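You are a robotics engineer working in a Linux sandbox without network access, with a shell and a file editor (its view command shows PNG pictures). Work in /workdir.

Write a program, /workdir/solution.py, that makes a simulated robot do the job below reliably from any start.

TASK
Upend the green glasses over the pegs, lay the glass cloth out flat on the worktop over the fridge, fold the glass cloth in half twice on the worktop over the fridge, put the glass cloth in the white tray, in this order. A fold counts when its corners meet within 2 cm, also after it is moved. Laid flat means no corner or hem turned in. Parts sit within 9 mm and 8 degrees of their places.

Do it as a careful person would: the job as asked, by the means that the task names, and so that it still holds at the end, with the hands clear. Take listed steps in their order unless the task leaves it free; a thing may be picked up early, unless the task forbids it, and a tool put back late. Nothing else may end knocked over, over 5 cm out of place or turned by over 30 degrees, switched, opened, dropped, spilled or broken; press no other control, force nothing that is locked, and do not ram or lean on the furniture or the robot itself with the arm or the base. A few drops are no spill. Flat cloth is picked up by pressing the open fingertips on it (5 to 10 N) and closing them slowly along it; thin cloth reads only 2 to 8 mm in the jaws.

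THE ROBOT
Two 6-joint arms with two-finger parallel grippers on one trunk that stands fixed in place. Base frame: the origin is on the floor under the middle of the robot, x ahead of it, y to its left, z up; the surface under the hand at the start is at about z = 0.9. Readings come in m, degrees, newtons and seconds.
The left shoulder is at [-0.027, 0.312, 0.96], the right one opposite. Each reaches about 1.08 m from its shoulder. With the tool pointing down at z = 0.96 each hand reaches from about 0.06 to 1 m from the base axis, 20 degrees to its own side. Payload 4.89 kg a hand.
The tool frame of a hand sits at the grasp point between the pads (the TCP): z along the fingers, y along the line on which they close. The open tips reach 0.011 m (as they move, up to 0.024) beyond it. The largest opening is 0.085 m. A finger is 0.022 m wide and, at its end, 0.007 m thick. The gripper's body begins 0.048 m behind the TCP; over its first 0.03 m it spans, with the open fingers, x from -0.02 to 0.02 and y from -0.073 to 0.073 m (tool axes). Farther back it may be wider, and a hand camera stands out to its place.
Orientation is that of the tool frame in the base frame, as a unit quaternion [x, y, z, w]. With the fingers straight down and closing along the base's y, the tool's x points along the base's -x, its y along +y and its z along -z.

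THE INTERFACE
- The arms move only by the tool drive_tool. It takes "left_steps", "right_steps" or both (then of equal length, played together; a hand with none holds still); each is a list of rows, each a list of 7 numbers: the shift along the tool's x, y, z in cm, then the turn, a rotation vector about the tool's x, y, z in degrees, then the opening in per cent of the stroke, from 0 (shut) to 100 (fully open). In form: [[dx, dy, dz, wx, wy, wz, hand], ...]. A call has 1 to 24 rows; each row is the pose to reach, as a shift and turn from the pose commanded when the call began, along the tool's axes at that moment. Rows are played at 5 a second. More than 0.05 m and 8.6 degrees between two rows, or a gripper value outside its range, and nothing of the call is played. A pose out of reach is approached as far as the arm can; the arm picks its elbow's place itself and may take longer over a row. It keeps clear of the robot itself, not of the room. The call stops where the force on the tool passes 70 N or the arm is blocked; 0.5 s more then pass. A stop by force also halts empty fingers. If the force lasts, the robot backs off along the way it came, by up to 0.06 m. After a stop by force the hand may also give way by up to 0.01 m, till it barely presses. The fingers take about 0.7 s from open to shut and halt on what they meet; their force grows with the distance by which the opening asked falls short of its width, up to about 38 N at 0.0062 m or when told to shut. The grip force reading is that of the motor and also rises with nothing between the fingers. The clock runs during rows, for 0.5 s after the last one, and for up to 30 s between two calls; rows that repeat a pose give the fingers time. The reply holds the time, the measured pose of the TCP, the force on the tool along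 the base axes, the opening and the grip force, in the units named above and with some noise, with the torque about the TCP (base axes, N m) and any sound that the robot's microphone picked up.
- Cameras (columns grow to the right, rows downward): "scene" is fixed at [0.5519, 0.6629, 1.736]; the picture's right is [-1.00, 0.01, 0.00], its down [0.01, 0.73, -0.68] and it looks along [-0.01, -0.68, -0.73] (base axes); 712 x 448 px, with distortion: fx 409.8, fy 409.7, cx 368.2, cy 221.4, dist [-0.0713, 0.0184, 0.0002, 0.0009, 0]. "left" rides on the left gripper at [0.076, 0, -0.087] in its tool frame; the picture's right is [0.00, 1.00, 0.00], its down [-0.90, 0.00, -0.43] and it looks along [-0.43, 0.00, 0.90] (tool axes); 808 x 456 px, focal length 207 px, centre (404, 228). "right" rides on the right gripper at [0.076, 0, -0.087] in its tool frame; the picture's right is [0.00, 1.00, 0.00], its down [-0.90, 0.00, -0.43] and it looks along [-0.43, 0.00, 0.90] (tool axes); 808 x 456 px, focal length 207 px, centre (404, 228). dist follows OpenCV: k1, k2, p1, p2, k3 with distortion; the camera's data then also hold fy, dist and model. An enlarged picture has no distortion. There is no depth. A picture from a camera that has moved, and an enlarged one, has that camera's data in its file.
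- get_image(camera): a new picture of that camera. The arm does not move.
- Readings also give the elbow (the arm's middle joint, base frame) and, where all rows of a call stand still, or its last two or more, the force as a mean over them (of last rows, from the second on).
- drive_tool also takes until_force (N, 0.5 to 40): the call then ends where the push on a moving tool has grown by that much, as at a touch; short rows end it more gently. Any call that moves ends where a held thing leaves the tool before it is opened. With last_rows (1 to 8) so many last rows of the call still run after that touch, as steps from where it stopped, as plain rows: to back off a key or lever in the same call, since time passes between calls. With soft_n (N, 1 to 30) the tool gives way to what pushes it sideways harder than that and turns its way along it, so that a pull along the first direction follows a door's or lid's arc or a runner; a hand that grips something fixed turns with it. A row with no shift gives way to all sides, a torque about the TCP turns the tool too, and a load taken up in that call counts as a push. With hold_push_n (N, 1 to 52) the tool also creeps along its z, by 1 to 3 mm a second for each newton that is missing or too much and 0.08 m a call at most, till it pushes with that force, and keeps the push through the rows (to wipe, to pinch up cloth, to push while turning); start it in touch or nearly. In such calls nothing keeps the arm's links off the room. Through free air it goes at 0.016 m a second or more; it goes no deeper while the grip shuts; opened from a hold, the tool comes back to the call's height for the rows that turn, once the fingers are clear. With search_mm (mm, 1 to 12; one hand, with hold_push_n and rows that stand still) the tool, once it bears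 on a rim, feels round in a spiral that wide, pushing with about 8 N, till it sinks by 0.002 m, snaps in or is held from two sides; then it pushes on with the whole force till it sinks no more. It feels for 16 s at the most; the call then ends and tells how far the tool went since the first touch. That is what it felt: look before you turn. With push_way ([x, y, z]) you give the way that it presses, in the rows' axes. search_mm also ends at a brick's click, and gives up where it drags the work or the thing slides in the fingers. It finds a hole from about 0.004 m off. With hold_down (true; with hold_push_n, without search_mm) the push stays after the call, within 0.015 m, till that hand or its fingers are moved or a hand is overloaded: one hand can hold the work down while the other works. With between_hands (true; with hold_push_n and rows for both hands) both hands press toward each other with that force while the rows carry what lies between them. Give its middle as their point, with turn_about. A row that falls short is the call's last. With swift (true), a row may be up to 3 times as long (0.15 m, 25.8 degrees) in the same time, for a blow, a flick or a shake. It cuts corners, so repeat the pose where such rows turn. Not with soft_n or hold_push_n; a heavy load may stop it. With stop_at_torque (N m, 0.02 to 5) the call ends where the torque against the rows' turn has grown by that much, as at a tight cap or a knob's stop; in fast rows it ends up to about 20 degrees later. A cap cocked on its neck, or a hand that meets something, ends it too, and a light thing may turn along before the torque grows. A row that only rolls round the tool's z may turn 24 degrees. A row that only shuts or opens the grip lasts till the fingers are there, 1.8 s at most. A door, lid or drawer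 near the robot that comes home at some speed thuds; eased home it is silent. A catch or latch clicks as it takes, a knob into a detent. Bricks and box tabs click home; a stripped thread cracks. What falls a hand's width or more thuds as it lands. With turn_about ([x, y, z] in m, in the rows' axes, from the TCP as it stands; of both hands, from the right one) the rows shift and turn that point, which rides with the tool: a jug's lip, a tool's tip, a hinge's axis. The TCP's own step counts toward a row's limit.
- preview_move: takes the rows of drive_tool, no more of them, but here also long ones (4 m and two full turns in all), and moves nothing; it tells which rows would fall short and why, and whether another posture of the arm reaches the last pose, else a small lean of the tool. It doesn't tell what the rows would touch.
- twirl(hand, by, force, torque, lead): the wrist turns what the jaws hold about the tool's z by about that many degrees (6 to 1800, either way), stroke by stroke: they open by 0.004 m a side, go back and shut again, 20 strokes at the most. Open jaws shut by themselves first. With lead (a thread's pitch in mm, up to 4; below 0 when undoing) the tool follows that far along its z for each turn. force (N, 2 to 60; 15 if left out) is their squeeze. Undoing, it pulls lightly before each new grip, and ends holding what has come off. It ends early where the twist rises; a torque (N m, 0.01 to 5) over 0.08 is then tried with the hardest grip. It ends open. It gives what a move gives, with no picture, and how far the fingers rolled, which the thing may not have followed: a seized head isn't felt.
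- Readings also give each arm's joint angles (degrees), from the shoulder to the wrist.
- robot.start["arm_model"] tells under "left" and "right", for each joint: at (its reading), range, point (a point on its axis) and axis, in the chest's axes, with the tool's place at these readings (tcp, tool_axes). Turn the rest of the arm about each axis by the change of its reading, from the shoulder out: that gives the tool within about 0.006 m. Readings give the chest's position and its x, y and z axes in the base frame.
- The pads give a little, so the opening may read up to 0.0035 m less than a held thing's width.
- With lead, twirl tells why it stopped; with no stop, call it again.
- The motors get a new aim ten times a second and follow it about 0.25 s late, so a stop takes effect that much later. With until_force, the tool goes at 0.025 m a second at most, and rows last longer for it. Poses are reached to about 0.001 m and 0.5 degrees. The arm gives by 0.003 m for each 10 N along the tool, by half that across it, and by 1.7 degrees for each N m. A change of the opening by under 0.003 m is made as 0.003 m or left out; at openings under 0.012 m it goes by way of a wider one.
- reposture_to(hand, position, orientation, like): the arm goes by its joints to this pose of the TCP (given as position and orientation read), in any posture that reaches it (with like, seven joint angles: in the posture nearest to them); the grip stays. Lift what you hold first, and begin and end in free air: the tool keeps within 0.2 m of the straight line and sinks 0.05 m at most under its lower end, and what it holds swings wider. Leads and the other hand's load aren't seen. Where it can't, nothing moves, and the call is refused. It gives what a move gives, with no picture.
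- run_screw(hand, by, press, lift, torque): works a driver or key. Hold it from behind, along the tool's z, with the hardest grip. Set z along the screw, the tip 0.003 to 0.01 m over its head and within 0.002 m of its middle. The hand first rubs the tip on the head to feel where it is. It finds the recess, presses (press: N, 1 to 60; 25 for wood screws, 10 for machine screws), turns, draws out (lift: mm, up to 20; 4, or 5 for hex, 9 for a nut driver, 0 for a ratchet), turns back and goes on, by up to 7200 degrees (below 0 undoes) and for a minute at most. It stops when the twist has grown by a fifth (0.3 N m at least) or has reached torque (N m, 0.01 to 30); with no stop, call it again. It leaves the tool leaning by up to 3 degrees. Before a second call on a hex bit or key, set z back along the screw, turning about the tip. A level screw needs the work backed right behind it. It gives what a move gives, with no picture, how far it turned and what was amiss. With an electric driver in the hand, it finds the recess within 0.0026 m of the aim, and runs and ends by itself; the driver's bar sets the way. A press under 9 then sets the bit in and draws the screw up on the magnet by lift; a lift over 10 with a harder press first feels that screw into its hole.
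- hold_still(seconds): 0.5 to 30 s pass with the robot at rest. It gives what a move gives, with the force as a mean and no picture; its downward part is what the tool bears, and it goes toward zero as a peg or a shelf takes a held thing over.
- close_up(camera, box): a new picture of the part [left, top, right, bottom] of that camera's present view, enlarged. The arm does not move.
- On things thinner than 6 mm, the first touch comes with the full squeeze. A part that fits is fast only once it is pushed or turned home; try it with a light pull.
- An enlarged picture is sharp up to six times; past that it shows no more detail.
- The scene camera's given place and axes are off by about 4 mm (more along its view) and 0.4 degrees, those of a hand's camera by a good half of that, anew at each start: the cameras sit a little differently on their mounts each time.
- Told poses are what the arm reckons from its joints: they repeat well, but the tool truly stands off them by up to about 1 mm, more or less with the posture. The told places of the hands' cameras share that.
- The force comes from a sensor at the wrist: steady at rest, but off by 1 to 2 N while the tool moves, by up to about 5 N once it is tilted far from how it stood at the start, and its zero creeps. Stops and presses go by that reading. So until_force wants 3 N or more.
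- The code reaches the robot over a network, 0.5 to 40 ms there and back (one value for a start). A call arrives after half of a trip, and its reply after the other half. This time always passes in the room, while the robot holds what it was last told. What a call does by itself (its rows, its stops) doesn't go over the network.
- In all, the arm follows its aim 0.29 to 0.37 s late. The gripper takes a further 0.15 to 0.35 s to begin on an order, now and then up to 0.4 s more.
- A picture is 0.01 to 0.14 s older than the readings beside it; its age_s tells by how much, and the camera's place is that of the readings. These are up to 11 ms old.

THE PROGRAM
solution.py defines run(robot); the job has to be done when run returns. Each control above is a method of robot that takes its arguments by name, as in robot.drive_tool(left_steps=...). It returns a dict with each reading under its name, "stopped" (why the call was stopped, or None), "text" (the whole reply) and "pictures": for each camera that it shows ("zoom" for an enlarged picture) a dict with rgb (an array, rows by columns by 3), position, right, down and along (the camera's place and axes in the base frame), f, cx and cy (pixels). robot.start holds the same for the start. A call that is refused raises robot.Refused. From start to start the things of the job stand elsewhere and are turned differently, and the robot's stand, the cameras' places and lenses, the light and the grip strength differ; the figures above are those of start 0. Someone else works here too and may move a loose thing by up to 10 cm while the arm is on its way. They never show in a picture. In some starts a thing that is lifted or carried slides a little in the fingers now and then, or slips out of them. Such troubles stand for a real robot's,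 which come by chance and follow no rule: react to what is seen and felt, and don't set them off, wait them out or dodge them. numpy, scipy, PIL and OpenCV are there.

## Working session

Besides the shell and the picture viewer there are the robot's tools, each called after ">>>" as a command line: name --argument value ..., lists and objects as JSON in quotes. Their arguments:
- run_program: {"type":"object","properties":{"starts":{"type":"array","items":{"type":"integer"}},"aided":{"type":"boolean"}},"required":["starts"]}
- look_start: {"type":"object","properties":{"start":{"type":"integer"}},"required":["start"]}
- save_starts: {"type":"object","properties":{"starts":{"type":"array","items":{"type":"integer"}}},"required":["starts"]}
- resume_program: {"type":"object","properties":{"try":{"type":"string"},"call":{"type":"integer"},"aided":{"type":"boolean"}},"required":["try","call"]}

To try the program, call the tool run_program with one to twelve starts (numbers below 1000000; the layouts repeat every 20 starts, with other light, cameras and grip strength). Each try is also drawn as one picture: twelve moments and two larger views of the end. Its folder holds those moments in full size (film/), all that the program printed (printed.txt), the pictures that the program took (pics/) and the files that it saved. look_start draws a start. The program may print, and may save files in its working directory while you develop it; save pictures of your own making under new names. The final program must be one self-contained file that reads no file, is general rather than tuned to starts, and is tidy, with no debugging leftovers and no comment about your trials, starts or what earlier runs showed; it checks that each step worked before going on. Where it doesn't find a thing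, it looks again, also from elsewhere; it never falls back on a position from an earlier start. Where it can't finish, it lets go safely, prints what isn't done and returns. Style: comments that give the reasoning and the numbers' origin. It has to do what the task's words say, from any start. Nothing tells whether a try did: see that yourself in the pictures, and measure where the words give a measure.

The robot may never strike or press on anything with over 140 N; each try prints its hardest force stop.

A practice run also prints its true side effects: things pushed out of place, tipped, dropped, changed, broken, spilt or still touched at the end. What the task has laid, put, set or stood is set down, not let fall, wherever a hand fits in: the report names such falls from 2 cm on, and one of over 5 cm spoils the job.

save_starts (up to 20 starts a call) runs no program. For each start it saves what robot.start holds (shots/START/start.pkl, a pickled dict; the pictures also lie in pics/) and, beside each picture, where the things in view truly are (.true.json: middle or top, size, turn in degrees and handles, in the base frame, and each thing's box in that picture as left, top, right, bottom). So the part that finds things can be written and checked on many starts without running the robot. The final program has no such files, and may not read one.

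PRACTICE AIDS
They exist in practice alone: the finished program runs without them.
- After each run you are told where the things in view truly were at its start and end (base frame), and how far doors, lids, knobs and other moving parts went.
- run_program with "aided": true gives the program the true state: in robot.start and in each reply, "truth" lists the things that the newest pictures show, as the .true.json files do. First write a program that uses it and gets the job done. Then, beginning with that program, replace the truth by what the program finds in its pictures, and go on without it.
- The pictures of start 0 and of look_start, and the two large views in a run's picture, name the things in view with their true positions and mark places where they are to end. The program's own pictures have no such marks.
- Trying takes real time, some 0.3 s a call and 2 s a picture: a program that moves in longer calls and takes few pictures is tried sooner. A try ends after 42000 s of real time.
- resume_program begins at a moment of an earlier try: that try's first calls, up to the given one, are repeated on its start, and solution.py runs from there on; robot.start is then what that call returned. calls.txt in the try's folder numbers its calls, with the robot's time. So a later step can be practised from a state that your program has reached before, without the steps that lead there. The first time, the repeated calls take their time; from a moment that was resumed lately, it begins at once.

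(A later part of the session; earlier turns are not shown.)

```bash
cd /workdir; cat src/e_cloth.py
```

```text
# The cloth, measured flat; and where it is worked on: on the worktop over the fridge (x 0.32 to 0.82,
# y -0.24 to 0.36), as far from the peg board's side as the reach of both hands allows.
CLOTH_LENGTH, CLOTH_WIDTH = 0.44, 0.32
SPREAD_Y, FOLD_X, FOLD_Y = 0.09, 0.36, -0.04
WORKTOP = Map((FRONT_EDGE + 0.005, 0.83), (-0.58, 0.39))
LOOKOUTS = {"left": Pose([0.57, 0.21, 1.26], down()), "right": Pose([0.56, -0.14, 1.25], down())}

# Two ways to take a corner, as (the hand's turn against the diagonal, depth along it, opening).
# Closed across the diagonal, the jaws fold it into a little fin and take all its layers; the tip stays
# at the fingers' edge, where it can be placed. Closed along it, they roll it in and leave both hems flat.
FIN, ROLL, PINCH_PUSH = (0, 0.024, 0.064), (90, 0.014, 0.044), 7
SPREAD_GRIP, VARIANT = [ROLL], {"slide": 0.0, "release": "sweep"}  # dev
# Once let go and smoothed, the tip lies this far from where the fingers stood.
FIN_REACH = 0.021
# Empty jaws read 0, one thickness of cloth 1.5 mm or more.
HOLDS_CLOTH = 0.0008


class Hem:
    """Two hands that hold the ends of an edge and move as one.

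    `line` is the heading from the right hand to the left one, `twists` are the hands' yaws against it.
    """

    def __init__(self, grips, twists, leans=None):
        across = grips["left"] - grips["right"]
        self.middle, self.half = (grips["left"] + grips["right"]) / 2, norm(across) / 2
        self.line = 90 + wrapped(bearing(across) - 90)
        self.twists, self.leans = twists, leans or dict.fromkeys(SIDES, 0.0)

    def poses(self, middle, height, line=90.0, tilt=0.0, half=None):
        """Both hands, with their fingertips this high over the worktop; `tilt` leans them forward for reach."""
        return {side: fingertips_at(at(middle, TABLE + height) + sign * (half or self.half) * heading(line),
                                    spin(Y, -tilt) @ down(line + self.twists[side], self.leans[side]))
                for side, sign in zip(SIDES, (1, -1))}


def by_side(stations):
    return {side: [station[side] for station in stations] for side in SIDES}


class ClothWork:
    """Spreads the cloth, folds it twice and lays it in the tray."""

    def __init__(self, body, tray, posts):
        self.body, self.tray, self.posts, self.last_held = body, tray, posts, []

    # Looking

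    def withdraw(self):
        """Both hands to their lookouts, each turning the way round that leaves the most room."""
        body, options = self.body, []
        for turns in itertools.product((0, 180), repeat=2):
            ways = {}
            for side, turn in zip(SIDES, turns):
                raised = body.aim[side].shifted(max(0.0, TABLE + 0.14 - body.aim[side].p[2]) * Z)
                halfway = raised.toward(LOOKOUTS[side], 0.5)
                ways[side] = [raised, Pose(halfway.p, spin(Z, turn) @ halfway.R), LOOKOUTS[side]]
            options.append((min(body.room(ways, 0.03, self.posts), 0.01) - sum(turns) * 1e-5, len(options), ways))
        body.opening.update(left=0.0, right=0.0)
        body.go(**max(options)[2])

    def survey(self):
        """Look at the worktop with both hands' cameras."""
        body = self.body
        self.withdraw()
        pictures = [body.look(side, [154, 0, 654, 282]) for side in SIDES]
        outline = pale_outline(pictures, WORKTOP, self.tray.covers(WORKTOP.xy, 0.035))
        if outline is None:
            raise Trouble("the cloth is not in sight")
        sheet = Sheet(outline, pictures)
        dev_sheet(body, sheet)  # dev
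        return sheet

    def sharpened(self, corner, pictures, reach):
        """The corner with its tip as near pictures show it, or None if it is not within reach of its old place."""
        area = Map.around(corner.p + 0.02 * corner.inward, reach + 0.05)
        outline = pale_outline(pictures, area, self.tray.covers(area.xy, 0.012))
        if outline is None:
            return None
        seen = outline[np.argmin(outline @ corner.inward)]
        print("   tip", mm(corner.p), mm(seen))  # dev
        return corner.moved(seen) if norm(seen - corner.p) < reach else None

    # Gripping

    @staticmethod
    def approach(corner, yaw, grip):
        """Two places to look at a corner from, far enough apart to tell glare from cloth, and the way down on it."""
        _, depth, opening = grip
        return [fingertips_at(at(corner.p + inside * corner.inward, TABLE + height), down(yaw), opening)
                for inside, height in ((depth - 0.05, 0.14), (depth + 0.006, 0.085), (depth, 0.025), (depth, 0.006))]

    def pinch(self, corners, yaws, grip):
        """Look at the corners from close by, then press the open fingers down and close them slowly."""
        body, opening = self.body, grip[2]
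        for reach in (0.025, 0.04, 0.04):
            pictures = {side: [] for side in corners}
            body.opening.update(dict.fromkeys(corners, opening))
            for station in (0, 1):
                body.go(**{side: self.approach(corner, yaws[side], grip)[station] for side, corner in corners.items()})
                for side in corners:
                    pictures[side].insert(0, body.look(side))
            corners = {side: self.sharpened(corner, pictures[side], reach) for side, corner in corners.items()}
            if None in corners.values():
                raise Trouble("a corner of the cloth is not where it was")
            body.go(**{side: self.approach(corner, yaws[side], grip)[2:] for side, corner in corners.items()})
            self.work_jaws(corners, [opening] * 4 + [*np.arange(opening - 0.006, 0.011, -0.006), 0, 0], PINCH_PUSH)
            dev(body, "pinched")  # dev
            corners = {side: corner for side, corner in corners.items() if not self.holds(side)}
            if not corners:
                return
            body.go(**{side: body.aim[side].shifted(0.06 * Z) for side in corners})
        raise Trouble("the fingers do not catch the cloth")

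    def work_jaws(self, sides, openings, push=None):
        """Move the jaws while the fingertips stay at their height, or keep pressing with `push`."""
        body = self.body
        tracks = {side: [(body.aim[side].back(tip(opening) - tip(body.opening[side])), opening) for opening in openings]
                  for side in sides}
        stopped = body.play(tracks, **({"hold_push_n": push} if push else {}))
        if stopped:
            raise Trouble(stopped)

    def holds(self, side):
        return self.body.opening[side] == 0 and HOLDS_CLOTH < self.body.width(side) < 0.025

    def check_hold(self):
        if not all(map(self.holds, SIDES)):
            raise Trouble("the cloth is not in the fingers")

    def carry(self, stations, step=0.03):
        self.body.go(step=step, **by_side(stations))
        self.check_hold()

    def stretch(self, hem, middle, height, longest):
        """Part the hands till the edge pulls; ease it by the 4 mm that each hand runs on after that."""
        body = self.body
        body.play(body.tracks(by_side([hem.poses(middle, height, half=longest / 2)]), 0.003), until_force=3)
        self.check_hold()
        hem.half = norm(body.fingertips("left") - body.fingertips("right")) / 2 - 0.004
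        print("   span", round(2 * hem.half, 3), body.force("left"), body.force("right"))  # dev

    def let_go(self, opening=0.045):
        self.work_jaws(SIDES, np.linspace(0.012, opening, 5))
        self.body.go(step=0.025, **{side: self.body.aim[side].shifted(0.05 * Z) for side in SIDES})

    def smooth(self, places, yaws, height):
        """Spread the fins again: press lightly and open across them, which pulls the cloth neither way."""
        body = self.body
        body.opening.update(dict.fromkeys(places, 0.012))
        body.go(**{side: [fingertips_at(at(place, TABLE + up), down(yaws[side]), 0.012) for up in (0.065, 0.055, height)]
                   for side, place in places.items()})
        self.work_jaws(places, [0.012] * 4 + [*np.linspace(0.012, 0.056, 7)], 4)
        body.go(**{side: body.aim[side].shifted(0.06 * Z) for side in places})

    # Laying out flat

    def slide(self, sheet):
        """Press on the heap and draw it toward the worktop's middle: the corners that trail behind come open.

        Beyond about 0.24 m, half the cloth's diagonal, they would be drawn together again.
        """
        body, way = self.body, unit(np.array([0.49, 0.04]) - sheet.middle)
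        start = sheet.middle - 0.03 * way + (VARIANT["slide"], 0)
        R = down(90 + wrapped(2 * (bearing(way) - 90)) / 2)
        body.opening["right"] = STROKE
        body.go(left=Pose([0.45, 0.42, 1.22], down()),
                right=[fingertips_at(at(start, TABLE + up), R, STROKE) for up in (0.17, 0.025)])
        lengths = [0] * 7 + [*np.linspace(0.02, 0.24, 12), 0.24]
        body.play({"right": [(body.aim["right"].shifted(length * at(way, 0)), STROKE) for length in lengths]}, hold_push_n=3)

    def plan_hold(self, pairs, grip, hanging):
        """Of the ways to take a pair of corners and lift them to `hanging`, the best one that has room.

        pairs holds (merit, a, b), where a's first edge leads to b; `hanging(a, left_holds_a)` gives the
        place and height to lift to and a further merit, or None if that choice of hands will not do.
        """
        options = []
        for (merit, a, b), left_holds_a in itertools.product(pairs, (True, False)):
            goal = hanging(a, left_holds_a)
            for flips in itertools.product((0, 180), repeat=2) if goal else ():
                # With its camera outside the corner a hand sees the tip best.
                options.append((merit + goal[2] - sum(flips) / 900, a, b, left_holds_a, flips, goal))
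        for _, a, b, left_holds_a, flips, (middle, height, _) in sorted(options, key=lambda option: -option[0]):
            corners = dict(zip(SIDES, (a, b) if left_holds_a else (b, a)))
            yaws = {side: wrapped(corners[side].heading + grip[0] + flip) for side, flip in zip(SIDES, flips)}
            hem = Hem({side: corner.p + grip[1] * corner.inward for side, corner in corners.items()}, {})
            if abs(hem.line - 90) > 120 or hem.half < 0.09:
                continue
            for side, corner, back in zip(SIDES, corners.values(), (180, 0)):
                hem.twists[side] = yaws[side] - hem.line - wrapped(corner.edge(corner is a) + back - hem.line)
            rise = [hem.poses(hem.middle + share * (middle - hem.middle), up, hem.line + turn * (90 - hem.line))
                    for share, up, turn in ((0, 0.06, 0), (0.5, 0.45 * height, 0.1), (0.8, 0.72 * height, 0.55), (1, height, 1))]
            ways = {side: self.approach(corners[side], yaws[side], grip)[::3] + by_side(rise)[side] for side in SIDES}
            room = self.body.room(ways, grip[2], self.posts)
            if room > 0.012:
                print("   option", left_holds_a, flips, round(hem.line), round(room, 3))  # dev
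                return corners, yaws, hem, rise, left_holds_a
        return None

    def spread(self, sheet):
        """Hang the cloth from two neighbouring corners and draw it down over the worktop. False if no two will do."""
        body, pairs, grip = self.body, [], SPREAD_GRIP[0]
        for a, b in itertools.permutations(sheet.corners, 2):
            way = unit(b.p - a.p)
            facing = heading(a.edge(True))[:2] @ way - heading(b.edge(False))[:2] @ way
            # Neighbours are mirror images of each other. A long edge leaves less to hang, and what
            # is still amiss lies along the edge that was not held last.
            near = norm(b.p - a.p) < 0.025 + (CLOTH_LENGTH if a.long_first else CLOTH_WIDTH)
            if near and facing > (1.85 if a.long_first == b.long_first else -0.5) and min(a.free, b.free) > 0.03:
                again = sum(norm(corner.p - place) < 0.06 for corner in (a, b) for place in self.last_held)
                pairs.append((facing + a.long_first + 40 * min(a.free, b.free, 0.06) - 0.7 * again, a, b))
        plan = self.plan_hold(pairs, grip, lambda a, left_holds_a: (
            np.array([0.5, SPREAD_Y]), 0.36, -1.0 * (left_holds_a and not a.long_first)))
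        if plan is None:
            return False
        corners, yaws, hem, rise, toward_robot = plan
        self.pinch(corners, yaws, grip)
        self.carry(rise)
        self.stretch(hem, (0.5, SPREAD_Y), 0.36, 0.56)
        dev(body, "hang")  # dev
        # The span tells which edge is held. A hem that lands curled under stays so, for cloth clings to
        # cloth; so it is first drawn along while it barely touches, and then laid down at 45 degrees.
        if 2 * hem.half < 0.34:
            toward_robot, y, stations = False, 0.13, ((0.28, 0.45, 0), (0.39, 0.37, 0), (0.72, 0.05, 8), (0.77, 0.007, 0))
        elif toward_robot:
            y, stations = SPREAD_Y, ((0.76, 0.32, 20), (0.63, 0.24, 10), (0.415, 0.05, 0), (0.36, 0.007, 0))
        else:
            y, stations = SPREAD_Y, ((0.29, 0.32, 0), (0.42, 0.24, 0), (0.635, 0.05, 0), (0.69, 0.007, 0))
        forward = -1 if toward_robot else 1
        outs = {side: unit([forward, sign, 0]) for side, sign in zip(SIDES, (1, -1))}
        way = [hem.poses((x, y), height, tilt=tilt) for x, height, tilt in stations]
        if VARIANT["release"] == "sweep":
            self.carry(way)
            dev(body, "laid")  # dev
            self.last_held = [body.fingertips(side)[:2] for side in SIDES]
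            # The inner finger unrolls each corner on its way out along the diagonal.
            body.jaws(left=0.03, right=0.03)
            body.go(step=0.01, **{side: body.aim[side].shifted(0.037 * outs[side] - 0.003 * Z) for side in SIDES})
            return True
        self.carry(way[:-1] + [{side: way[-1][side].shifted(0.012 * Z) for side in SIDES}])
        self.carry([{side: way[-1][side].shifted(-0.016 * outs[side] - 0.004 * Z) for side in SIDES}], 0.006)
        dev(body, "laid")  # dev
        self.last_held = [body.fingertips(side)[:2] for side in SIDES]
        openings = [0.0] * 4 + [*np.linspace(0.012, grip[2], 8)] + [grip[2]] * 3
        shifts = [0.0] * 5 + [*np.linspace(0.004, grip[2] / 2 + 0.02, 9)] + [grip[2] / 2 + 0.02]
        body.play({side: [(body.aim[side].back(tip(opening) - tip(0)).shifted(shift * outs[side]), opening)
                          for opening, shift in zip(openings, shifts)] for side in SIDES}, hold_push_n=4)
        return True

    def draw_out(self, sheet):
        """Lift the cloth by one corner, or by its outermost point, and draw it across the worktop to bare others."""
        body = self.body
        rim = sheet.outline[np.argsort(-np.linalg.norm(sheet.outline - sheet.middle, axis=1))[::60]]
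        for corner in sorted(sheet.corners, key=lambda corner: -corner.free) + [Corner(p, bearing(sheet.middle - p)) for p in rim]:
            for (side, sign), flip in itertools.product(zip(SIDES, (1, -1)), (0, 180)):
                yaw, other = wrapped(corner.heading + flip), SIDES[sign > 0]
                end_yaw = wrapped(flip - 90 * sign)
                way = [fingertips_at(at(xy, TABLE + height), down(turn)) for xy, height, turn in (
                    (corner.p, 0.15, yaw), ((0.5, 0.04 - 0.1 * sign), 0.36, end_yaw), ((0.5, 0.04 + 0.26 * sign), 0.007, end_yaw))]
                aside = Pose([0.45, -0.45 * sign, 1.22], down())
                if body.room({side: self.approach(corner, yaw, FIN)[::3] + way, other: [aside]}, FIN[2], self.posts) > 0.012:
                    body.go(**{other: aside})
                    self.pinch({side: corner}, {side: yaw}, FIN)
                    body.go(**{side: way})
                    self.work_jaws([side], np.linspace(0.012, 0.045, 5))
                    return
        raise Trouble("the cloth is out of reach")

    def put_down(self):
        """After a mishap: lower whatever the hands still hold to the worktop, and let go."""
        body = self.body
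        body.note(body.robot.hold_still(seconds=0.5))
        holding = [side for side in SIDES if self.holds(side)]
        if holding:
            middle = np.mean([body.fingertips(side) for side in holding], 0)
            if middle[2] > TABLE + 0.04:
                # Drawn along while it sinks, the cloth lands stretched out and not in a heap.
                shift = at((0.68 if middle[0] < 0.55 else 0.4, np.clip(middle[1], -0.05, 0.2)), TABLE + 0.012) - middle
                body.move(**{side: body.aim[side].shifted(shift * (1, 1, side in holding)) for side in SIDES})
            body.jaws(**dict.fromkeys(holding, 0.04))

    def lay_flat(self):
        for _ in range(7):
            sheet = self.survey()
            if sheet.is_flat():
                return sheet
            try:
                if sheet.middle[1] < -0.2:
                    self.slide(sheet)
                elif not self.spread(sheet):
                    self.draw_out(sheet)
            except Trouble as trouble:
                print("   mishap", trouble)  # dev
                self.put_down()
        raise Trouble("the cloth does not come flat")

    # Folding

    def fold(self, hem, length, out, goal, height, guides):
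        """Fold the hanging cloth without turning the held corners over.

        Its lower half is laid away from `goal`, against the heading `out`; then the hands come back over
        it and set their corners on those that lie there, as the hands' cameras show them.
        """
        body, line = self.body, 90 if abs(out) == 180 else 180
        forward, drop = heading(out)[:2], length - 0.02
        self.carry([hem.poses(goal + 0.04 * forward, drop + 0.03, line)])
        dev(body, "hang")  # dev
        self.carry([hem.poses(goal - 0.03 * forward, drop - 0.03, line),
                    hem.poses(goal - (length / 2 + 0.035) * forward, drop - length / 2 - 0.015, line)], 0.025)
        dev(body, "laid")  # dev
        lying = {side: Corner(goal + sign * (hem.half + 0.012) * heading(line)[:2], out + 180 + sign * 45)
                 for side, sign in zip(SIDES, (1, -1))}
        pictures = {side: [] for side in SIDES}

        def over(back, up):
            ends = {side: corner.p + FIN_REACH * corner.inward for side, corner in lying.items()}
            across = ends["left"] - ends["right"]
            half = min(hem.half, norm(across) / 2)
            middle = np.mean([ends[side] - sign * half * unit(across) for side, sign in zip(SIDES, (1, -1)) if side in guides], 0)
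            return hem.poses(middle - back * forward, up, line + wrapped(bearing(across) - line), half=half)

        # On the way back the upper half gets 2 cm of slack, which the crease's round takes up.
        for reach, stations in ((0.07, ((length / 2 - 0.03, length / 2 - 0.01), (0.045, 0.065))),
                                (0.035, ((0.012, 0.032),)), (0.02, ((0.002, 0.02), (0, height)))):
            for side in SIDES:
                pictures[side].insert(0, body.look(side))
                lying[side] = self.sharpened(lying[side], pictures[side][:2], reach) or lying[side]
            self.carry([over(*station) for station in stations], 0.02)
            dev(body, "back")  # dev
        dev(body, "down", SIDES)  # dev
        self.let_go()
        dev(body, "released")  # dev
        return {side: corner.p + 0.022 * corner.inward for side, corner in lying.items()}

    def fold_once(self, sheet):
        """Short edge on short edge, with the corners toward the robot."""
        ends = sheet.ends
        pairs = [(0.0, ends[i], ends[(i + 1) % 4]) for i in np.argsort(sheet.sides)[:2]]
        hanging = np.array([FOLD_X + 0.06, FOLD_Y])
        plan = self.plan_hold(pairs, FIN, lambda a, left_holds_a: (hanging, CLOTH_LENGTH, a.p[1]) if left_holds_a else None)
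        if plan is None:
            raise Trouble("the cloth's corners are out of reach")
        corners, yaws, hem, rise, _ = plan
        self.pinch(corners, yaws, FIN)
        self.carry(rise)
        self.stretch(hem, hanging, CLOTH_LENGTH, CLOTH_WIDTH + 0.02)
        places = self.fold(hem, CLOTH_LENGTH, 180, np.array([FOLD_X, FOLD_Y]), 0.008, SIDES)
        self.smooth(places, {side: 90 + hem.twists[side] for side in SIDES}, 0.01)

    def take_left_end(self, sheet, depth):
        """Take the folded cloth's left edge: its loose corners with the left hand, its crease with the right.

        The hands are only 0.19 m apart, so the left one grips first and then leans out of the way.
        """
        body, near, far = self.body, sheet.ends[0], sheet.ends[3]
        yaws = {"left": near.heading, "right": wrapped(far.heading + 180)}
        body.go(right=Pose([0.6, -0.25, 1.22], down(45)))
        self.pinch({"left": near}, yaws, (0, depth, 0.07))
        body.go(left=fingertips_at(body.fingertips("left") + 0.008 * Z, down(yaws["left"], 22)))
        self.pinch({"right": far}, yaws, (0, depth, 0.07))
        line = 180 + sheet.yaw
        return Hem({side: body.fingertips(side)[:2] for side in SIDES},
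                   {side: yaws[side] - line for side in SIDES}, {"left": 22.0, "right": 0.0})

    def fold_again(self, sheet):
        hem, goal = self.take_left_end(sheet, 0.026), np.array([FOLD_X + CLOTH_LENGTH / 4, -0.01])
        self.carry([hem.poses(hem.middle, 0.04, hem.line), hem.poses(goal, 0.2, 180), hem.poses(goal, CLOTH_WIDTH, 180)])
        places = self.fold(hem, CLOTH_WIDTH, 90, goal, 0.013, ["left"])
        self.body.go(right=[self.body.aim["right"].shifted(0.1 * Z), Pose([0.6, -0.25, 1.22], down(45))])
        self.smooth({"left": places["left"]}, {"left": -45}, 0.015)

    # Into the tray

    def put_in_tray(self, sheet):
        """Carry the packet by its open edge, so that its corners stay together, and lay it in from the wall's side.

        The wall is 0.12 m from the tray's middle, so both hands lean away from it.
        """
        body, tray = self.body, self.tray
        hem = self.take_left_end(sheet, 0.032)
        along, across = heading(tray.yaw), heading(tray.yaw + 90)

        def hands(middle, height, left_lean, right_lean):
            axes = {"left": spin(np.cross(heading(-80), Z), left_lean) @ down(-60),
                    "right": spin(np.cross(heading(-125), Z), right_lean) @ down(60)}
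            return {side: fingertips_at(at(middle, TABLE + height) - sign * hem.half * along, axes[side])
                    for side, sign in zip(SIDES, (1, -1))}

        def over(aside, *rest):
            return hands(at(tray.middle, 0) + aside * across, *rest)

        self.carry([hem.poses(hem.middle, 0.04, hem.line), hem.poses(hem.middle - (0, 0.08), 0.2, hem.line)])
        dev(body, "hanging")  # dev
        self.carry([over(0.28, 0.21, 30, 20), over(-0.082, 0.21, 55, 55)])
        dev(body, "over")  # dev
        self.carry([over(-0.082, 0.16, 55, 55), over(0.02, 0.06, 35, 42), over(0.062, 0.018, 28, 35)], 0.02)
        dev(body, "laid")  # dev
        body.jaws(left=0.024, right=0.024)
        body.go(step=0.02, **{side: body.aim[side].back(0.1) for side in SIDES})
        body.go(left=[body.aim["left"].shifted([0, 0.2, 0.1]), Pose([0.45, 0.15, 1.2], down())])
        body.go(right=[Pose([0.55, -0.3, 1.2], down(60)), Pose([0.5, -0.4, 1.2], down())])
        body.look("right", [204, 20, 604, 245])  # dev
        dev(body, "end")  # dev
```

```bash
cd /workdir; cat src/b_room.py src/c_sight.py
```

```text
# The fixed kitchen, measured in the hand cameras' pictures.
TABLE = 0.9
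FRONT_EDGE, BACK_WALL, SIDE_WALL = 0.30, 1.08, -0.60

# The things' sizes, measured the same way.
GLASS_RADIUS, RIM_RADIUS, GLASS_HEIGHT = 0.024, 0.0232, 0.14
BOARD_TOP, PEG_TOP, TRAY_TOP = TABLE + 0.016, TABLE + 0.095, TABLE + 0.03
BOARD, TRAY = (0.36, 0.08, BOARD_TOP, TABLE), (0.265, 0.2, TRAY_TOP, TABLE + 0.007)
PEG_STEPS = 0.07 * np.arange(-2, 3)

# 17 mm below a glass's end the pads lie on it in full and the links above them still clear it.
GRIP_DEPTH = 0.017
# At this height a held glass clears the glasses on the pegs by 2 cm.
CARRY = BOARD_TOP + 2 * GLASS_HEIGHT - GRIP_DEPTH + 0.02
HUB = np.array([0.55, -0.15, CARRY])
TAKE_OPENING, LEAVE_OPENING = 0.074, 0.06


def wall_gap(balls):
    """For each way, the least gap between its balls and the two walls."""
    middles, radii = balls
    return (np.minimum(middles[..., 1] - SIDE_WALL, BACK_WALL - middles[..., 0]) - radii).min(-1)


def post_gap(balls, xy, top, radius=GLASS_RADIUS):
    """For each way, the least gap between its balls and an upright cylinder on the worktop."""
    middles, radii = balls
    aside = np.maximum(np.linalg.norm(middles[..., :2] - xy[:2], axis=-1) - radius, 0)
    return (np.hypot(aside, np.maximum(middles[..., 2] - top, 0)) - radii).min(-1)


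LEANS = 0, 15, 25, 35, 43, 50


class Approaches:
    """All the ways in which the right hand can come down on the top end of an upright glass."""

    def __init__(self, arm, hub_joints, xy, top, opening, leans):
        self.angles = np.array([(yaw, lean) for lean in leans for yaw in range(-150, 151, 10)], float)
        hubs = stack([Pose(HUB, down(0, lean)) for _, lean in self.angles])
        over = stack([Pose(at(xy, CARRY), down(*angles)) for angles in self.angles])
        on = over.shifted((top - GRIP_DEPTH - CARRY) * Z)
        sound, q, swept = arm.trace([hubs, over, on], hub_joints, opening, steps=3)
        self.balls = arm.balls(q, opening)
        self.room = np.where(sound, wall_gap(swept), -1.0)
        self.gaps = {}

    def best(self, posts):
        """(merit, gap, yaw, lean) of the best way among the posts (x, y, top)."""
        for post in posts:
            if post not in self.gaps:
                self.gaps[post] = post_gap(self.balls, np.array(post), post[2])
        gap = np.min([self.room] + [self.gaps[post] for post in posts], axis=0)
        # A gap of 3 cm is ample; among ample ways the least twisted one wins.
        merit = -np.exp(-np.clip(gap, -0.1, 0.03) / 0.008) - np.abs(self.angles) @ [2e-4, 4e-4]
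        i = int(np.argmax(merit))
        return merit[i], gap[i], *self.angles[i]


def plan_order(takes, puts, standing, pegs, others):
    """Which glass to take next and which peg to put it on, so that all later steps keep room too.

    takes and puts hold the Approaches for the posts in standing and pegs; others are there throughout.
    """
    @functools.cache
    def search(glasses, free):
        if not glasses or not free:
            return 0.0, None
        filled = [pegs[j] for j in range(len(pegs)) if j not in free] + others
        options = []
        for i in glasses:
            posts = [standing[k] for k in glasses - {i}] + filled
            take = takes[i].best(posts)[0]
            options += [(take + puts[j].best(posts)[0] + search(glasses - {i}, free - {j})[0], (i, j)) for j in free]
        return max(options)

    return search(frozenset(range(len(standing))), frozenset(range(len(pegs))))[1]




class Map:
    """A level patch of the room as a raster: rows run along x, columns along y."""

    def __init__(self, xs, ys, cell=0.001):
        self.origin, self.cell = np.array([xs[0], ys[0]], float), cell
        self.xy = np.stack(np.meshgrid(np.arange(*xs, cell), np.arange(*ys, cell), indexing="ij"), -1)

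    @classmethod
    def around(cls, xy, half, cell=0.001):
        return cls((xy[0] - half, xy[0] + half), (xy[1] - half, xy[1] + half), cell)

    def places(self, cells):
        return self.origin + self.cell * np.asarray(cells, float)

    def disc(self, radius):
        size = 2 * round(radius / self.cell) + 1
        return cv2.getStructuringElement(cv2.MORPH_ELLIPSE, (size, size))


def against_wood(picture):
    """How much yellower and how much redder than the bare worktop each pixel is, whatever the light's colour."""
    places = Map((FRONT_EDGE + 0.02, 0.98), (-0.56, 0.38), 0.005).xy
    yellow, red = [picture.sample(tone, places, TABLE) for tone in picture.tones[1:]]
    # The wood is the reddest large surface; the cloth may cover more than half of what is seen.
    wood = red >= np.nanpercentile(red, 65) if np.isfinite(red).any() else np.ones(red.shape, bool)
    return picture.tones[1] - np.median(yellow[wood]), picture.tones[2] - np.median(red[wood])


def paleness(picture):
    """0 on the wood and about 1 on the cloth and the tray, which are 0.25 less yellow."""
    return against_wood(picture)[0] / -0.25


def greenness(picture):
    """0 on the wood, the cloth and the wall; 1 where green glass adds 0.2 of yellow over red."""
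    yellow, red = against_wood(picture)
    return (yellow - red) / 0.2


class Box:
    """Where a box-shaped thing stands. `size` is its length, its width and the levels of its top and its widest part's foot."""

    def __init__(self, size, x, y, yaw):
        self.size, self.middle, self.yaw = size, np.array([x, y], float), yaw
        self.axes = np.array([heading(yaw)[:2], heading(yaw + 90)[:2]])

    def covers(self, xy, margin):
        return (np.abs((xy - self.middle) @ self.axes.T) < np.array(self.size[:2]) / 2 + margin).all(-1)

    def peg(self, index):
        return self.middle + PEG_STEPS[index] * self.axes[0]

    def contrast(self, views):
        """The mean step across its outline in the views (picture, image that is 1 on the thing), side by side."""
        steps = []
        for axis, sign in itertools.product((0, 1), (1, -1)):
            out, half = sign * self.axes[axis], self.size[axis] / 2
            edge = self.middle + half * out + np.linspace(-0.42, 0.42, 24)[:, None] * self.size[1 - axis] * self.axes[1 - axis]
            probes = edge + np.array([-0.005, -0.003, -0.001, 0.001, 0.003, 0.005])[:, None, None] * out
            for picture, image in views:
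                faces_camera = (picture.p[:2] - self.middle) @ out > half
                seen = picture.sample(image, probes, self.size[3 if faces_camera else 2])
                steps.append(np.nan_to_num(seen[:3].mean(0) - seen[3:].mean(0)).mean())
        return float(np.mean(steps))


def find_box(views, size, area, yaws, known):
    """The box whose outline stands out best. One that is `known` stays unless another place fits clearly better."""
    with np.errstate(invalid="ignore"):
        layers = np.array([picture.sample(image, area.xy, size[2]) for picture, image in views])
        plan = np.nan_to_num(np.nansum(layers - 0.5, 0) / np.isfinite(layers).sum(0)).astype(np.float32)
    patch, options = Map.around((0, 0), 0.2, area.cell).xy + area.cell / 2, []
    for yaw in yaws:
        inner, outline, outer = [Box(size, 0, 0, yaw).covers(patch, margin) for margin in (-0.016, 0, 0.016)]
        fit = cv2.filter2D(plan, -1, (2.0 * outline - inner - outer).astype(np.float32), borderType=cv2.BORDER_CONSTANT)
        options.append((fit.max(), *area.places(np.unravel_index(fit.argmax(), fit.shape)), yaw))
    start = np.array(max(options)[1:])
    best = optimize.minimize(lambda place: -Box(size, *place).contrast(views), start, method="Nelder-Mead",
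                             options={"initial_simplex": start + np.eye(4, 3) * (0.004, 0.004, 1.5), "maxfev": 120})
    found = Box(size, *best.x)
    if known is not None and (-best.fun < max(0.2, 2 * known.contrast(views)) or norm(found.middle - known.middle) < 0.012):
        return known
    return found if -best.fun > 0.2 else None


def find_board(pictures, known=None):
    """The peg board is 0.09 yellower than the worktop; what lies behind glass tells nothing."""
    views = []
    for picture in pictures:
        yellow, red = against_wood(picture)
        views.append((picture, np.where(red < -0.1, np.nan, np.clip(yellow / 0.09, 0, 1))))
    return find_box(views, BOARD, Map((0.55, 1.06), (-0.6, 0.15), 0.004), range(-130, -49, 4), known)


def find_tray(pictures, known=None):
    views = [(picture, np.clip(paleness(picture), 0, 1)) for picture in pictures]
    return find_box(views, TRAY, Map((FRONT_EDGE, 0.85), (SIDE_WALL, -0.15), 0.004), range(-32, 33, 4), known)


def rims(picture, area):
    """How well a glass's rim fits at each place: a thin dark ring, 0.14 m over the worktop."""
    dark = np.minimum(cv2.morphologyEx(picture.tones[0], cv2.MORPH_BLACKHAT, np.ones((7, 7), np.uint8)) / 0.12, 1)
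    dark = np.nan_to_num(picture.sample(dark, area.xy, TABLE + GLASS_HEIGHT))
    # The camera's place is only known to a few millimetres, which makes the ring up to 1 mm larger or smaller.
    on = [ring_mean(dark, radius - 0.0007, radius + 0.0007) for radius in RIM_RADIUS + np.arange(-0.0015, 0.0016, 0.0005)]
    return np.max(on, 0) - (ring_mean(dark, 0.016, 0.0195) + ring_mean(dark, 0.027, 0.03)) / 2


def ring_mean(plan, inner, outer):
    """The mean over a ring round each place of a millimetre raster."""
    radius = np.hypot(*np.mgrid[-30:31, -30:31]) / 1000
    ring = ((radius >= inner) & (radius < outer)).astype(np.float32)
    return cv2.filter2D(plan, -1, ring / ring.sum(), borderType=cv2.BORDER_CONSTANT)


def find_glasses(pictures, board):
    """Where glasses stand off the board: rims with green inside."""
    area, found = Map((0.4, 0.9), (SIDE_WALL, 0.15)), []
    for picture in pictures:
        fit = rims(picture, area)
        green = np.nan_to_num(picture.sample(np.clip(greenness(picture), 0, 2), area.xy, TABLE + GLASS_HEIGHT))
        for cell in np.argwhere((fit > 0.5) & (ring_mean(green, 0, RIM_RADIUS) > 0.4) & (fit == ndimage.maximum_filter(fit, 31))):
            if not board.covers(area.places(cell), 0.012):
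                found.append((fit[tuple(cell)], area.places(cell)))
    glasses = []
    for fit, xy in sorted(found, key=lambda item: -item[0]):
        if all(norm(xy - other) > 2 * GLASS_RADIUS - 0.004 for other in glasses):
            glasses.append(xy)
    return glasses


def seen_bare(pictures, peg):
    """Whether the pictures show this peg, and none of them shows green glass over it."""
    greens = [picture.sample(greenness(picture), peg + 0.01 * RING[None], level)
              for picture in pictures for level in (BOARD_TOP + 0.03, PEG_TOP - 0.01)]
    return sum(np.isfinite(green).all() for green in greens) >= 2 and not any((green > 1).mean() > 0.3 for green in greens)


def find_rim(picture, xy):
    """The middle of a rim within 12 mm of this place, or None."""
    area = Map.around(xy, 0.045)
    fit = np.where(np.linalg.norm(area.xy - xy, axis=-1) < 0.012, rims(picture, area), 0)
    return area.places(np.unravel_index(fit.argmax(), fit.shape)) if fit.max() > 0.38 else None


def outline_of(mask, area):
    """The outline of a mask's largest patch, anticlockwise from above, in metres."""
    contours = cv2.findContours(mask.astype(np.uint8), cv2.RETR_EXTERNAL, cv2.CHAIN_APPROX_NONE)[0]
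    if not contours:
        return None
    points = area.places(max(contours, key=cv2.contourArea)[:, 0, ::-1])
    return points if cv2.contourArea(points.astype(np.float32), True) > 0 else points[::-1]


def line_through(points):
    along_x, along_y, x, y = cv2.fitLine(points.astype(np.float32), cv2.DIST_L1, 0, 1e-4, 1e-3).ravel()
    return np.array([x, y], float), np.array([along_x, along_y], float)


def cross(a, b):
    return a[..., 0] * b[..., 1] - a[..., 1] * b[..., 0]


class Corner:
    """A corner's tip and the heading into it; its first edge lies clockwise of the second, by `angle`.

    `free` is how far both edges run straight, which tells how much of it lies open.
    """

    def __init__(self, tip_xy, inward, angle=90.0, long_first=None, free=0.0):
        self.p, self.heading, self.angle = np.array(tip_xy[:2], float), inward, angle
        self.long_first, self.free, self.inward = long_first, free, heading(inward)[:2]

    def edge(self, first):
        return self.heading + (-0.5 if first else 0.5) * self.angle

    def moved(self, tip_xy):
        return Corner(tip_xy, self.heading, self.angle, self.long_first, self.free)


def true_corner(outline, index, pictures):
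    """The cloth's own corner at this point of its outline, or None where folds make the bend.

    The red lines are 40 mm apart. One runs along each long edge, and the first cross line lies 20 mm
    from the short edge: so the lines tell an own corner, and which of its edges is the long one.
    """
    point, reach = outline[index], np.arange(7, 36)
    lines = [line_through(outline[(index + s * reach) % len(outline)]) for s in (1, -1)]
    u, v = [way * np.sign(way @ (on - point)) for on, way in lines]
    angle = math.degrees(math.atan2(cross(u, v), u @ v))
    if not 62 < angle < 118:
        return None
    meet = lines[0][0] + u * cross(lines[1][0] - lines[0][0], v) / cross(u, v)
    if norm(meet - point) > 0.011:
        return None
    steps = np.arange(0.006, 0.05, 0.001)
    patch = meet + steps[:, None, None] * u + steps[None, :, None] * v
    for picture in sorted(pictures, key=lambda picture: norm(picture.p[:2] - point)):
        red = picture.sample(picture.tones[2], patch, TABLE + 0.002)
        if np.isnan(red).any():
            continue
        # Along each edge: how much redder it gets about 20 mm from the corner than about 40 mm from it.
        first, second = [np.mean(band[np.abs(steps - 0.02) < 0.007].max(0) - band[np.abs(steps - 0.04) < 0.007].max(0))
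                         for band in (red[:, steps < 0.034], red.T[:, steps < 0.034])]
        if first * second < 0 and min(abs(first), abs(second)) > 0.045:
            edges = [outline[(index + s * np.arange(7, 90)) % len(outline)] - meet for s in (1, -1)]
            free = min((edge @ way)[np.cumsum(np.abs(cross(edge, way)) > 0.007) == 0].max(initial=0)
                       for edge, way in zip(edges, (u, v)))
            return Corner((meet + point) / 2, bearing(u + v), angle, bool(first > 0), free)
    return None


class Sheet:
    """The cloth as it lies: its outline, the box round it, and those of its own corners that lie open."""

    def __init__(self, outline, pictures):
        self.outline, self.pictures = outline, pictures
        self.area = cv2.contourArea(outline.astype(np.float32))
        middle, _, angle = cv2.minAreaRect(outline.astype(np.float32))
        self.middle, self.yaw = np.array(middle, float), (angle + 45) % 90 - 45
        # Anticlockwise: near left, near right, far right, far left.
        self.ends = [Corner(outline[np.argmin(outline @ heading(inward)[:2])], inward)
                     for inward in self.yaw - 45 + 90 * np.arange(4)]
        self.sides = np.array([norm(self.ends[(i + 1) % 4].p - self.ends[i].p) for i in range(4)])
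        ahead, behind = np.roll(outline, -18, 0) - outline, np.roll(outline, 18, 0) - outline
        bend = np.arctan2(cross(ahead, behind), (ahead * behind).sum(1)) % (2 * math.pi)
        sharp = np.flatnonzero((bend < math.radians(130)) & (bend == ndimage.minimum_filter1d(bend, 41, mode="wrap")))
        self.corners = []
        for corner in filter(None, (true_corner(outline, i, pictures) for i in sharp)):
            if all(norm(corner.p - known.p) > 0.02 for known in self.corners):
                self.corners.append(corner)

    def is_flat(self):
        """All four corners lie open, and no hem is turned in: the outline keeps to their straight joins."""
        corners = np.array([end.p for end in self.ends])
        dents = [cv2.pointPolygonTest(corners.astype(np.float32), tuple(map(float, p)), True) for p in self.outline[::5]]
        print("   dent", round(1000 * max(dents)), round(1000 * min(dents)))  # dev
        return (len(self.corners) == 4 and self.area > 0.925 * CLOTH_LENGTH * CLOTH_WIDTH and max(dents) < 0.02
                and (corners > (0.325, -0.235)).all() and (corners < (0.815, 0.355)).all())


def pale_outline(pictures, area, without=None):
    """The largest pale patch in the first picture; the others fill its blind spots and rule out the lamp's glare."""
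    views = [picture.sample(paleness(picture), area.xy, TABLE + 0.002) for picture in pictures]
    pale, possible = views[0], np.ones(area.xy.shape[:2], bool) if without is None else ~without
    for view in views[1:]:
        possible &= cv2.dilate((~(view < 0.55)).astype(np.uint8), area.disc(0.004)) > 0
        pale = np.where(np.isnan(pale), view, pale)
    mask = cv2.morphologyEx(((pale > 0.55) & possible).astype(np.uint8), cv2.MORPH_CLOSE, area.disc(0.002))
    outline = outline_of(cv2.morphologyEx(mask, cv2.MORPH_OPEN, area.disc(0.002)), area)
    return outline if outline is not None and len(outline) > 100 else None
```

```bash
cd /workdir; cat src/d_glass.py; cat exp/dev.py exp/e26.py; cat mk.sh lg.sh
```

```text
# One hand cannot upend a glass between its neighbours and the wall. So the right hand lifts it by its
# top, the left one takes its middle here and rolls it over, and the right one takes it back by its foot.
# At this height the turning glass and both hands pass over any glass that still stands.
MEETING = Pose([0.55, -0.02, 1.125], down(-70, 52))
UPWARD = -MEETING.R[:, 0]
MEETING_AXES = np.array([MEETING.R[:, 1], np.cross(UPWARD, MEETING.R[:, 1]), UPWARD]).T
# From these two places the right hand's camera sees every rim from nearly above, and the whole board.
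GLASS_LOOKOUTS = Pose([0.63, -0.19, 1.23], down()), Pose([0.73, -0.41, 1.21], down())
# 10 mm under the glass's width gives the full squeeze, and little to undo if nothing is there.
GRIP_OPENING = 0.038


def meeting(lean, off=0.0):
    """The right hand at the upper end of the glass whose middle is at the meeting place, or `off` it."""
    return Pose(MEETING.p + UPWARD * (GLASS_HEIGHT / 2 - GRIP_DEPTH + off), MEETING_AXES @ down(0, lean))


def rolled(degrees):
    return Pose(MEETING.p, MEETING.R @ spin(Z, -degrees))


class GlassWork:
    """Upends the glasses over the pegs."""

    def __init__(self, body):
        self.body, self.board, self.lean = body, None, 0.0
        self.filled, self.standing, self.missed = [], [], []
        self.hub_joints = body.arms["right"].solve(stack([Pose(HUB, down())]), body.joints("right")[None])[0][0]

    @functools.cache
    def approaches(self, post, opening, leans=LEANS):
        return Approaches(self.body.arms["right"], self.hub_joints, post, post[2], opening, leans)

    @staticmethod
    def post(xy, level):
        """A glass as (x, y, top), rounded to 4 mm so that the ways worked out for it serve again after the next look."""
        return (*np.round(xy / 0.004) * 0.004, level + GLASS_HEIGHT)

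    def upended(self):
        return [self.post(self.board.peg(j), BOARD_TOP) for j in self.filled]

    def holds(self, side):
        return GRIP_OPENING + 0.003 < self.body.width(side) < 2 * GLASS_RADIUS + 0.006

    def check_hold(self, side):
        if not self.holds(side):
            raise Trouble("the %s hand holds no glass" % side)

    def grip(self, side):
        self.body.jaws(4, **{side: GRIP_OPENING})
        self.check_hold(side)

    def survey(self):
        """Find the board and the upright glasses, and see that those put on the pegs are there."""
        body, pictures = self.body, []
        body.opening["right"] = 0.0
        for lookout in sorted(GLASS_LOOKOUTS, key=lambda lookout: norm(lookout.p - body.aim["right"].p)):
            body.go(right=lookout)
            pictures.append(body.look("right", [144, 0, 664, 294]))
            dev_glass(body, "survey")  # dev
        self.board = find_board(pictures, self.board)
        if self.board is None:
            raise Trouble("the peg board is not in sight")
        self.standing = find_glasses(pictures, self.board)
        self.filled = [j for j in self.filled if not seen_bare(pictures, self.board.peg(j))]
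        print("   seen", mm(self.board.middle), round(self.board.yaw, 1), *map(mm, self.standing), self.filled)  # dev

    def take(self, xy, yaw):
        """Lift a glass by its top, looking twice on the way down in case it has been moved."""
        body, R = self.body, down(yaw, self.lean)
        body.opening["right"] = TAKE_OPENING
        for height in (CARRY, TABLE + GLASS_HEIGHT + 0.05):
            body.go(right=Pose(at(xy, height), R))
            seen = find_rim(body.look("right"), xy)
            dev_glass(body, "hover")  # dev
            # If two surveys in a row find it at the same place, it is the near look that errs.
            if seen is None and all(norm(xy - place) > 0.006 for place in self.missed):
                self.missed.append(xy)
                raise Trouble("the glass is no longer where it stood")
            # From low down a leaning hand sees the rim too flatly to place it better.
            xy = seen if height == CARRY and seen is not None else xy
        on = Pose(at(xy, TABLE + GLASS_HEIGHT - GRIP_DEPTH), R)
        if body.play(body.tracks({"right": [on]}, 0.01), until_force=6):
            raise Trouble("the fingers met something above the glass")
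        self.grip("right")
        body.go(right=[on.shifted(0.02 * Z), Pose(at(xy, CARRY), R), Pose(HUB, down(0, self.lean))])
        self.check_hold("right")

    def turn_over(self, new_lean):
        body, lean = self.body, self.lean
        body.go(right=[meeting(lean, 0.03), meeting(lean)])
        body.go(step=0.025, left=MEETING)
        self.grip("left")
        body.jaws(right=TAKE_OPENING)
        body.go(right=[meeting(lean, 0.09), meeting(new_lean, 0.09)])
        body.go(turn=15, left=[rolled(90), rolled(180)])
        self.check_hold("left")
        body.look("right"); dev_glass(body, "rolled")  # dev
        body.go(step=0.02, right=meeting(new_lean))
        self.grip("right")
        self.lean = new_lean
        body.jaws(left=TAKE_OPENING)
        body.go(left=rolled(180).back(0.12))
        body.go(turn=15, left=[rolled(90).back(0.12), MEETING.back(0.12)])
        body.go(right=meeting(new_lean, 0.03))

    def hover(self, xy, level):
        """Carry the held glass over a place, with the hand turned so that it will have room down there."""
        others = [self.post(place, TABLE) for place in self.standing] + self.upended()
        yaw = self.approaches(self.post(xy, level), LEAVE_OPENING, (self.lean,)).best(others)[2]
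        self.body.go(right=Pose(at(xy, CARRY), down(yaw, self.lean)))
        self.check_hold("right")

    def set_down(self, level):
        """Lower the held glass till it touches; let go only if it then stands on this level."""
        body, over, seat = self.body, self.body.aim["right"], level + GLASS_HEIGHT - GRIP_DEPTH
        touched = body.play(body.tracks({"right": [Pose(at(over.p, seat - 0.03), over.R)]}, 0.005), until_force=5)
        print("   seat", round(1000 * (body.pose("right").p[2] - seat)), body.force("right"), bool(touched))  # dev
        self.check_hold("right")
        # The glass may have slid up to 3 cm in the fingers; a touch above that is a peg's head.
        stands = bool(touched) and body.pose("right").p[2] < seat + 0.03
        if stands:
            body.jaws(right=LEAVE_OPENING)
        body.go(right=over)
        return stands

    def put(self, peg):
        """Set the glass over a peg, looking on the way in case the board has been moved."""
        body = self.body
        for _ in range(4):
            body.go(right=Pose(HUB, down(0, self.lean)))
            board, pictures = self.board, [body.look("right")]
            dev_glass(body, "hub")  # dev
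            self.hover(board.peg(peg), BOARD_TOP)
            self.board = find_board(pictures + [body.look("right")], board)
            dev_glass(body, "over peg")  # dev
            if self.board is board and self.set_down(BOARD_TOP):
                self.filled.append(peg)
                return
        raise Trouble("the glass does not go over its peg")

    def recover(self, xy):
        """After a mishap: get both hands clear, and put a glass that is still held back on the worktop."""
        body = self.body
        body.note(body.robot.hold_still(seconds=0.5))
        held = [side for side in SIDES if body.opening[side] == GRIP_OPENING and self.holds(side)]
        if "right" not in held:
            body.jaws(right=TAKE_OPENING)
            body.go(right=Pose(at(body.aim["right"].p, CARRY), body.aim["right"].R))
        if held == ["left"]:
            body.go(step=0.02, left=[Pose([0.55, 0.25, z], down(110)) for z in (1.1, TABLE + GLASS_RADIUS + 0.002)])
        body.jaws(left=TAKE_OPENING)
        if norm(body.aim["left"].p - MEETING.back(0.12).p) > 0.05:
            body.go(left=body.aim["left"].back(0.12))
        body.go(left=[rolled(90).back(0.12), MEETING.back(0.12)])
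        if "right" in held:
            body.go(right=[Pose(at(body.aim["right"].p, CARRY), body.aim["right"].R), Pose(HUB, down(0, self.lean))])
            self.hover(xy, TABLE)
            if not self.set_down(TABLE):
                raise Trouble("the glass cannot be set down")

    def upend_one(self):
        free = [j for j in range(len(PEG_STEPS)) if j not in self.filled]
        glasses = [self.post(xy, TABLE) for xy in self.standing]
        pegs = [self.post(self.board.peg(j), BOARD_TOP) for j in free]
        takes = [self.approaches(post, TAKE_OPENING) for post in glasses]
        puts = [self.approaches(post, LEAVE_OPENING) for post in pegs]
        i, j = plan_order(takes, puts, glasses, pegs, self.upended())
        others = glasses[:i] + glasses[i + 1:] + self.upended()
        (_, gap, yaw, lean), new_lean = takes[i].best(others), puts[j].best(others)[3]
        print("glass", mm(self.standing[i]), round(gap, 3), yaw, lean, "peg", free[j], np.array(puts[j].best(others)[1:]))  # dev
        xy, self.lean = self.standing.pop(i), lean
        try:
            self.take(xy, yaw)
            self.turn_over(new_lean)
            self.put(free[j])
        except Trouble as trouble:
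            say("glass:", str(trouble)[:60])  # dev
            self.recover(xy)

    def upend_all(self):
        body = self.body
        body.opening["left"] = TAKE_OPENING
        body.go(left=[Pose([0.45, 0.2, 1.22], down(-30, 20)), MEETING.back(0.12)])
        for _ in range(14):
            self.survey()
            if not self.standing or len(self.filled) == len(PEG_STEPS):
                break
            self.upend_one()
        body.go(left=[Pose([0.45, 0.2, 1.22], down(-30, 20)), LOOKOUTS["left"]])


import pickle
np.set_printoptions(precision=3, suppress=True, linewidth=200)
def mm(p): return '('+','.join(f'{v*1000:.0f}' for v in p)+')'
def things(r):
    T=r.get('truth',[]); return T['things'] if isinstance(T,dict) else T
def dev(b,n='',crops=()):
    for s in crops: b.look(s,[264,160,544,318])
    if 'truth' in b.last: b.note(b.robot.get_image(camera='scene'))
    t=[t for t in things(b.last) if t['name']=='glass cloth']
    print(f"{b.last['time']:.0f} {n}",*[f"{s[0].upper()}{mm(b.fingertips(s)-TABLE*Z)}w{b.width(s)*1000:.0f}" for s in SIDES],*(['T',t[0]['lies_open'],*[mm(np.array(c)-TABLE*Z) for c in t[0]['own_corners']],gaps(t[0]['own_corners'])] if t else []))
def gaps(C):
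    C=np.array(C); d=lambda i,j: round(1000*norm(C[i]-C[j]))
    return f"G {d(0,1)} {d(3,2)} all {max(d(i,j) for i in range(4) for j in range(i))}" if max(d(0,1),d(3,2))<100 else ''
def peek(b,S):
    for e in S.ends:
        s='left' if e.p[1]>.04 else 'right'; u,v=S.pictures[SIDES.index(s)].pixels(at(e.p+.025*e.inward,TABLE))*500/808+(154,0)
        u,v=np.clip(u,70,738),np.clip(v,40,416); b.look(s,[u-68,v-38,u+68,v+38])
def dev_sheet(b,S):
    print('   S',round(S.area/.44/.32,3),mm(S.sides),*[f"{mm(c.p)}{c.heading:.0f}{'L' if c.long_first else 'S'}{c.free*1000:.0f}" for c in S.corners]); dev(b,'survey')
def resumed(robot):
    if 'arm_model' not in robot.start:
        s=pickle.load(open('/workdir/shots/0/start.pkl','rb'))
        robot.start={**s,**robot.hold_still(seconds=0.5)}
    b=Body(robot); b.note(robot.get_image(camera='scene')); return b
class FakeTray:
    middle=np.array([.454,-.483]); yaw=-1
    def covers(s,xy,m): return (np.abs(xy[...,0]-.454)<.1325+m)&(np.abs(xy[...,1]+.483)<.1+m)
POSTS0=[(.817,-.118,1.056),(.838,-.186,1.056),(.862,-.252,1.056)]
import json,builtins
LOG=open('log.txt','w'); _tr=open('truth.jsonl','w')
def print(*a): builtins.print(*a,file=LOG,flush=True)
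def say(*a): builtins.print(*a,flush=True); print(*a)
def dev_glass(b,n):
    T=things(b.last); _tr.write(json.dumps(dict(n=n,t=b.last['time'],things=[t for t in T if 'juice' in t['name'] or 'peg' in t['name'] or t['name']=='white tray'],L=[b.pose('left').p.tolist(),b.pose('left').R.tolist(),b.width('left')],R=[b.pose('right').p.tolist(),b.pose('right').R.tolist(),b.width('right')]))+'\n'); _tr.flush()
    s='left' if n=='rolled' else 'right'; P=b.pose(s)
    G=sorted([t for t in T if 'juice' in t['name']],key=lambda t:norm(np.array(t['centre'])-P.p))
    print(f"{b.last['time']:.0f} {n} w {b.width('left')*1000:.0f} {b.width('right')*1000:.0f}",*([mm(P.R.T@(np.array(G[0]['centre'])-P.p)),'tilt',G[0]['tilt']] if G and n!='survey' else []))

import os,re
def start_number(robot):
    m=re.search(r'start(\d+)',os.getcwd()+' '+os.path.realpath('log.txt'))
    if m: return int(m.group(1))
    b=[t for t in things(robot.start) if t['name']=='peg board'][0]['centre']
    B=[[t for c in ('scene','right') for t in json.load(open(f'/workdir/shots/{s}/pics/000_{c}.true.json'))['things'] if t['name']=='peg board'][0]['centre'] for s in range(20)]
    return int(np.linalg.norm(np.array(B)-b,axis=1).argmin())
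import traceback
def run(robot):
    b=Body(robot); G=GlassWork(b); n=start_number(robot)
    SPREAD_GRIP[0],VARIANT['release']=[(ROLL,'sweep'),((90,.034,.048),'press'),((90,.042,.052),'press'),(ROLL,'press')][n%4]
    VARIANT['slide']=(0.02,0.035,0.05)[n%3]; print('variant',n,SPREAD_GRIP[0],VARIANT)
    tray=find_tray([Picture(robot.start['pictures']['right'])])
    try:
        G.upend_all(); say('filled',len(G.filled),len(G.standing))
        W=ClothWork(b,tray,G.upended())
        print('== flat'); W.slide(W.survey()); done=0
        for i in range(5):
            S=W.survey(); print('   flat?',S.is_flat())
            if done: peek(b,S)
            if done==3: break
            try:
                if W.spread(S): done+=1
                elif S.area>.85*.44*.32: break
                else: W.draw_out(S)
            except Trouble as e: print('   mishap',e); W.put_down()
        if S.area<.85*.44*.32: raise Trouble('not flat')
        print('== fold1'); W.fold_once(S); S=W.survey(); peek(b,S)
        print('== fold2'); W.fold_again(S); S=W.survey(); peek(b,S)
        print('== tray'); W.put_in_tray(S)
    except Exception as e:
        say('TROUBLE',repr(e)[:100],round(b.last['time'])); print(traceback.format_exc()[-900:]); print(b.last['text'][:300]); dev(b,'trouble')
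#!/bin/bash
# mk.sh [experiment]: joins the parts (and an experiment's run) into solution.py
cd /workdir; cat src/*.py $@ > solution.py; python3 -m py_compile solution.py
#!/bin/bash
# lg.sh run start from-pattern maxlines [grep -v pattern]
cut -c1-190 /workdir/runs/0$1_start$2/log.txt | sed -n "/$3/,/TROUBLE/p" | grep -v "${5:-zzzz}" | sed 's/survey L([^)]*)w[0-9]* R([^)]*)w[0-9]* /s /' | head -${4:-40}
```

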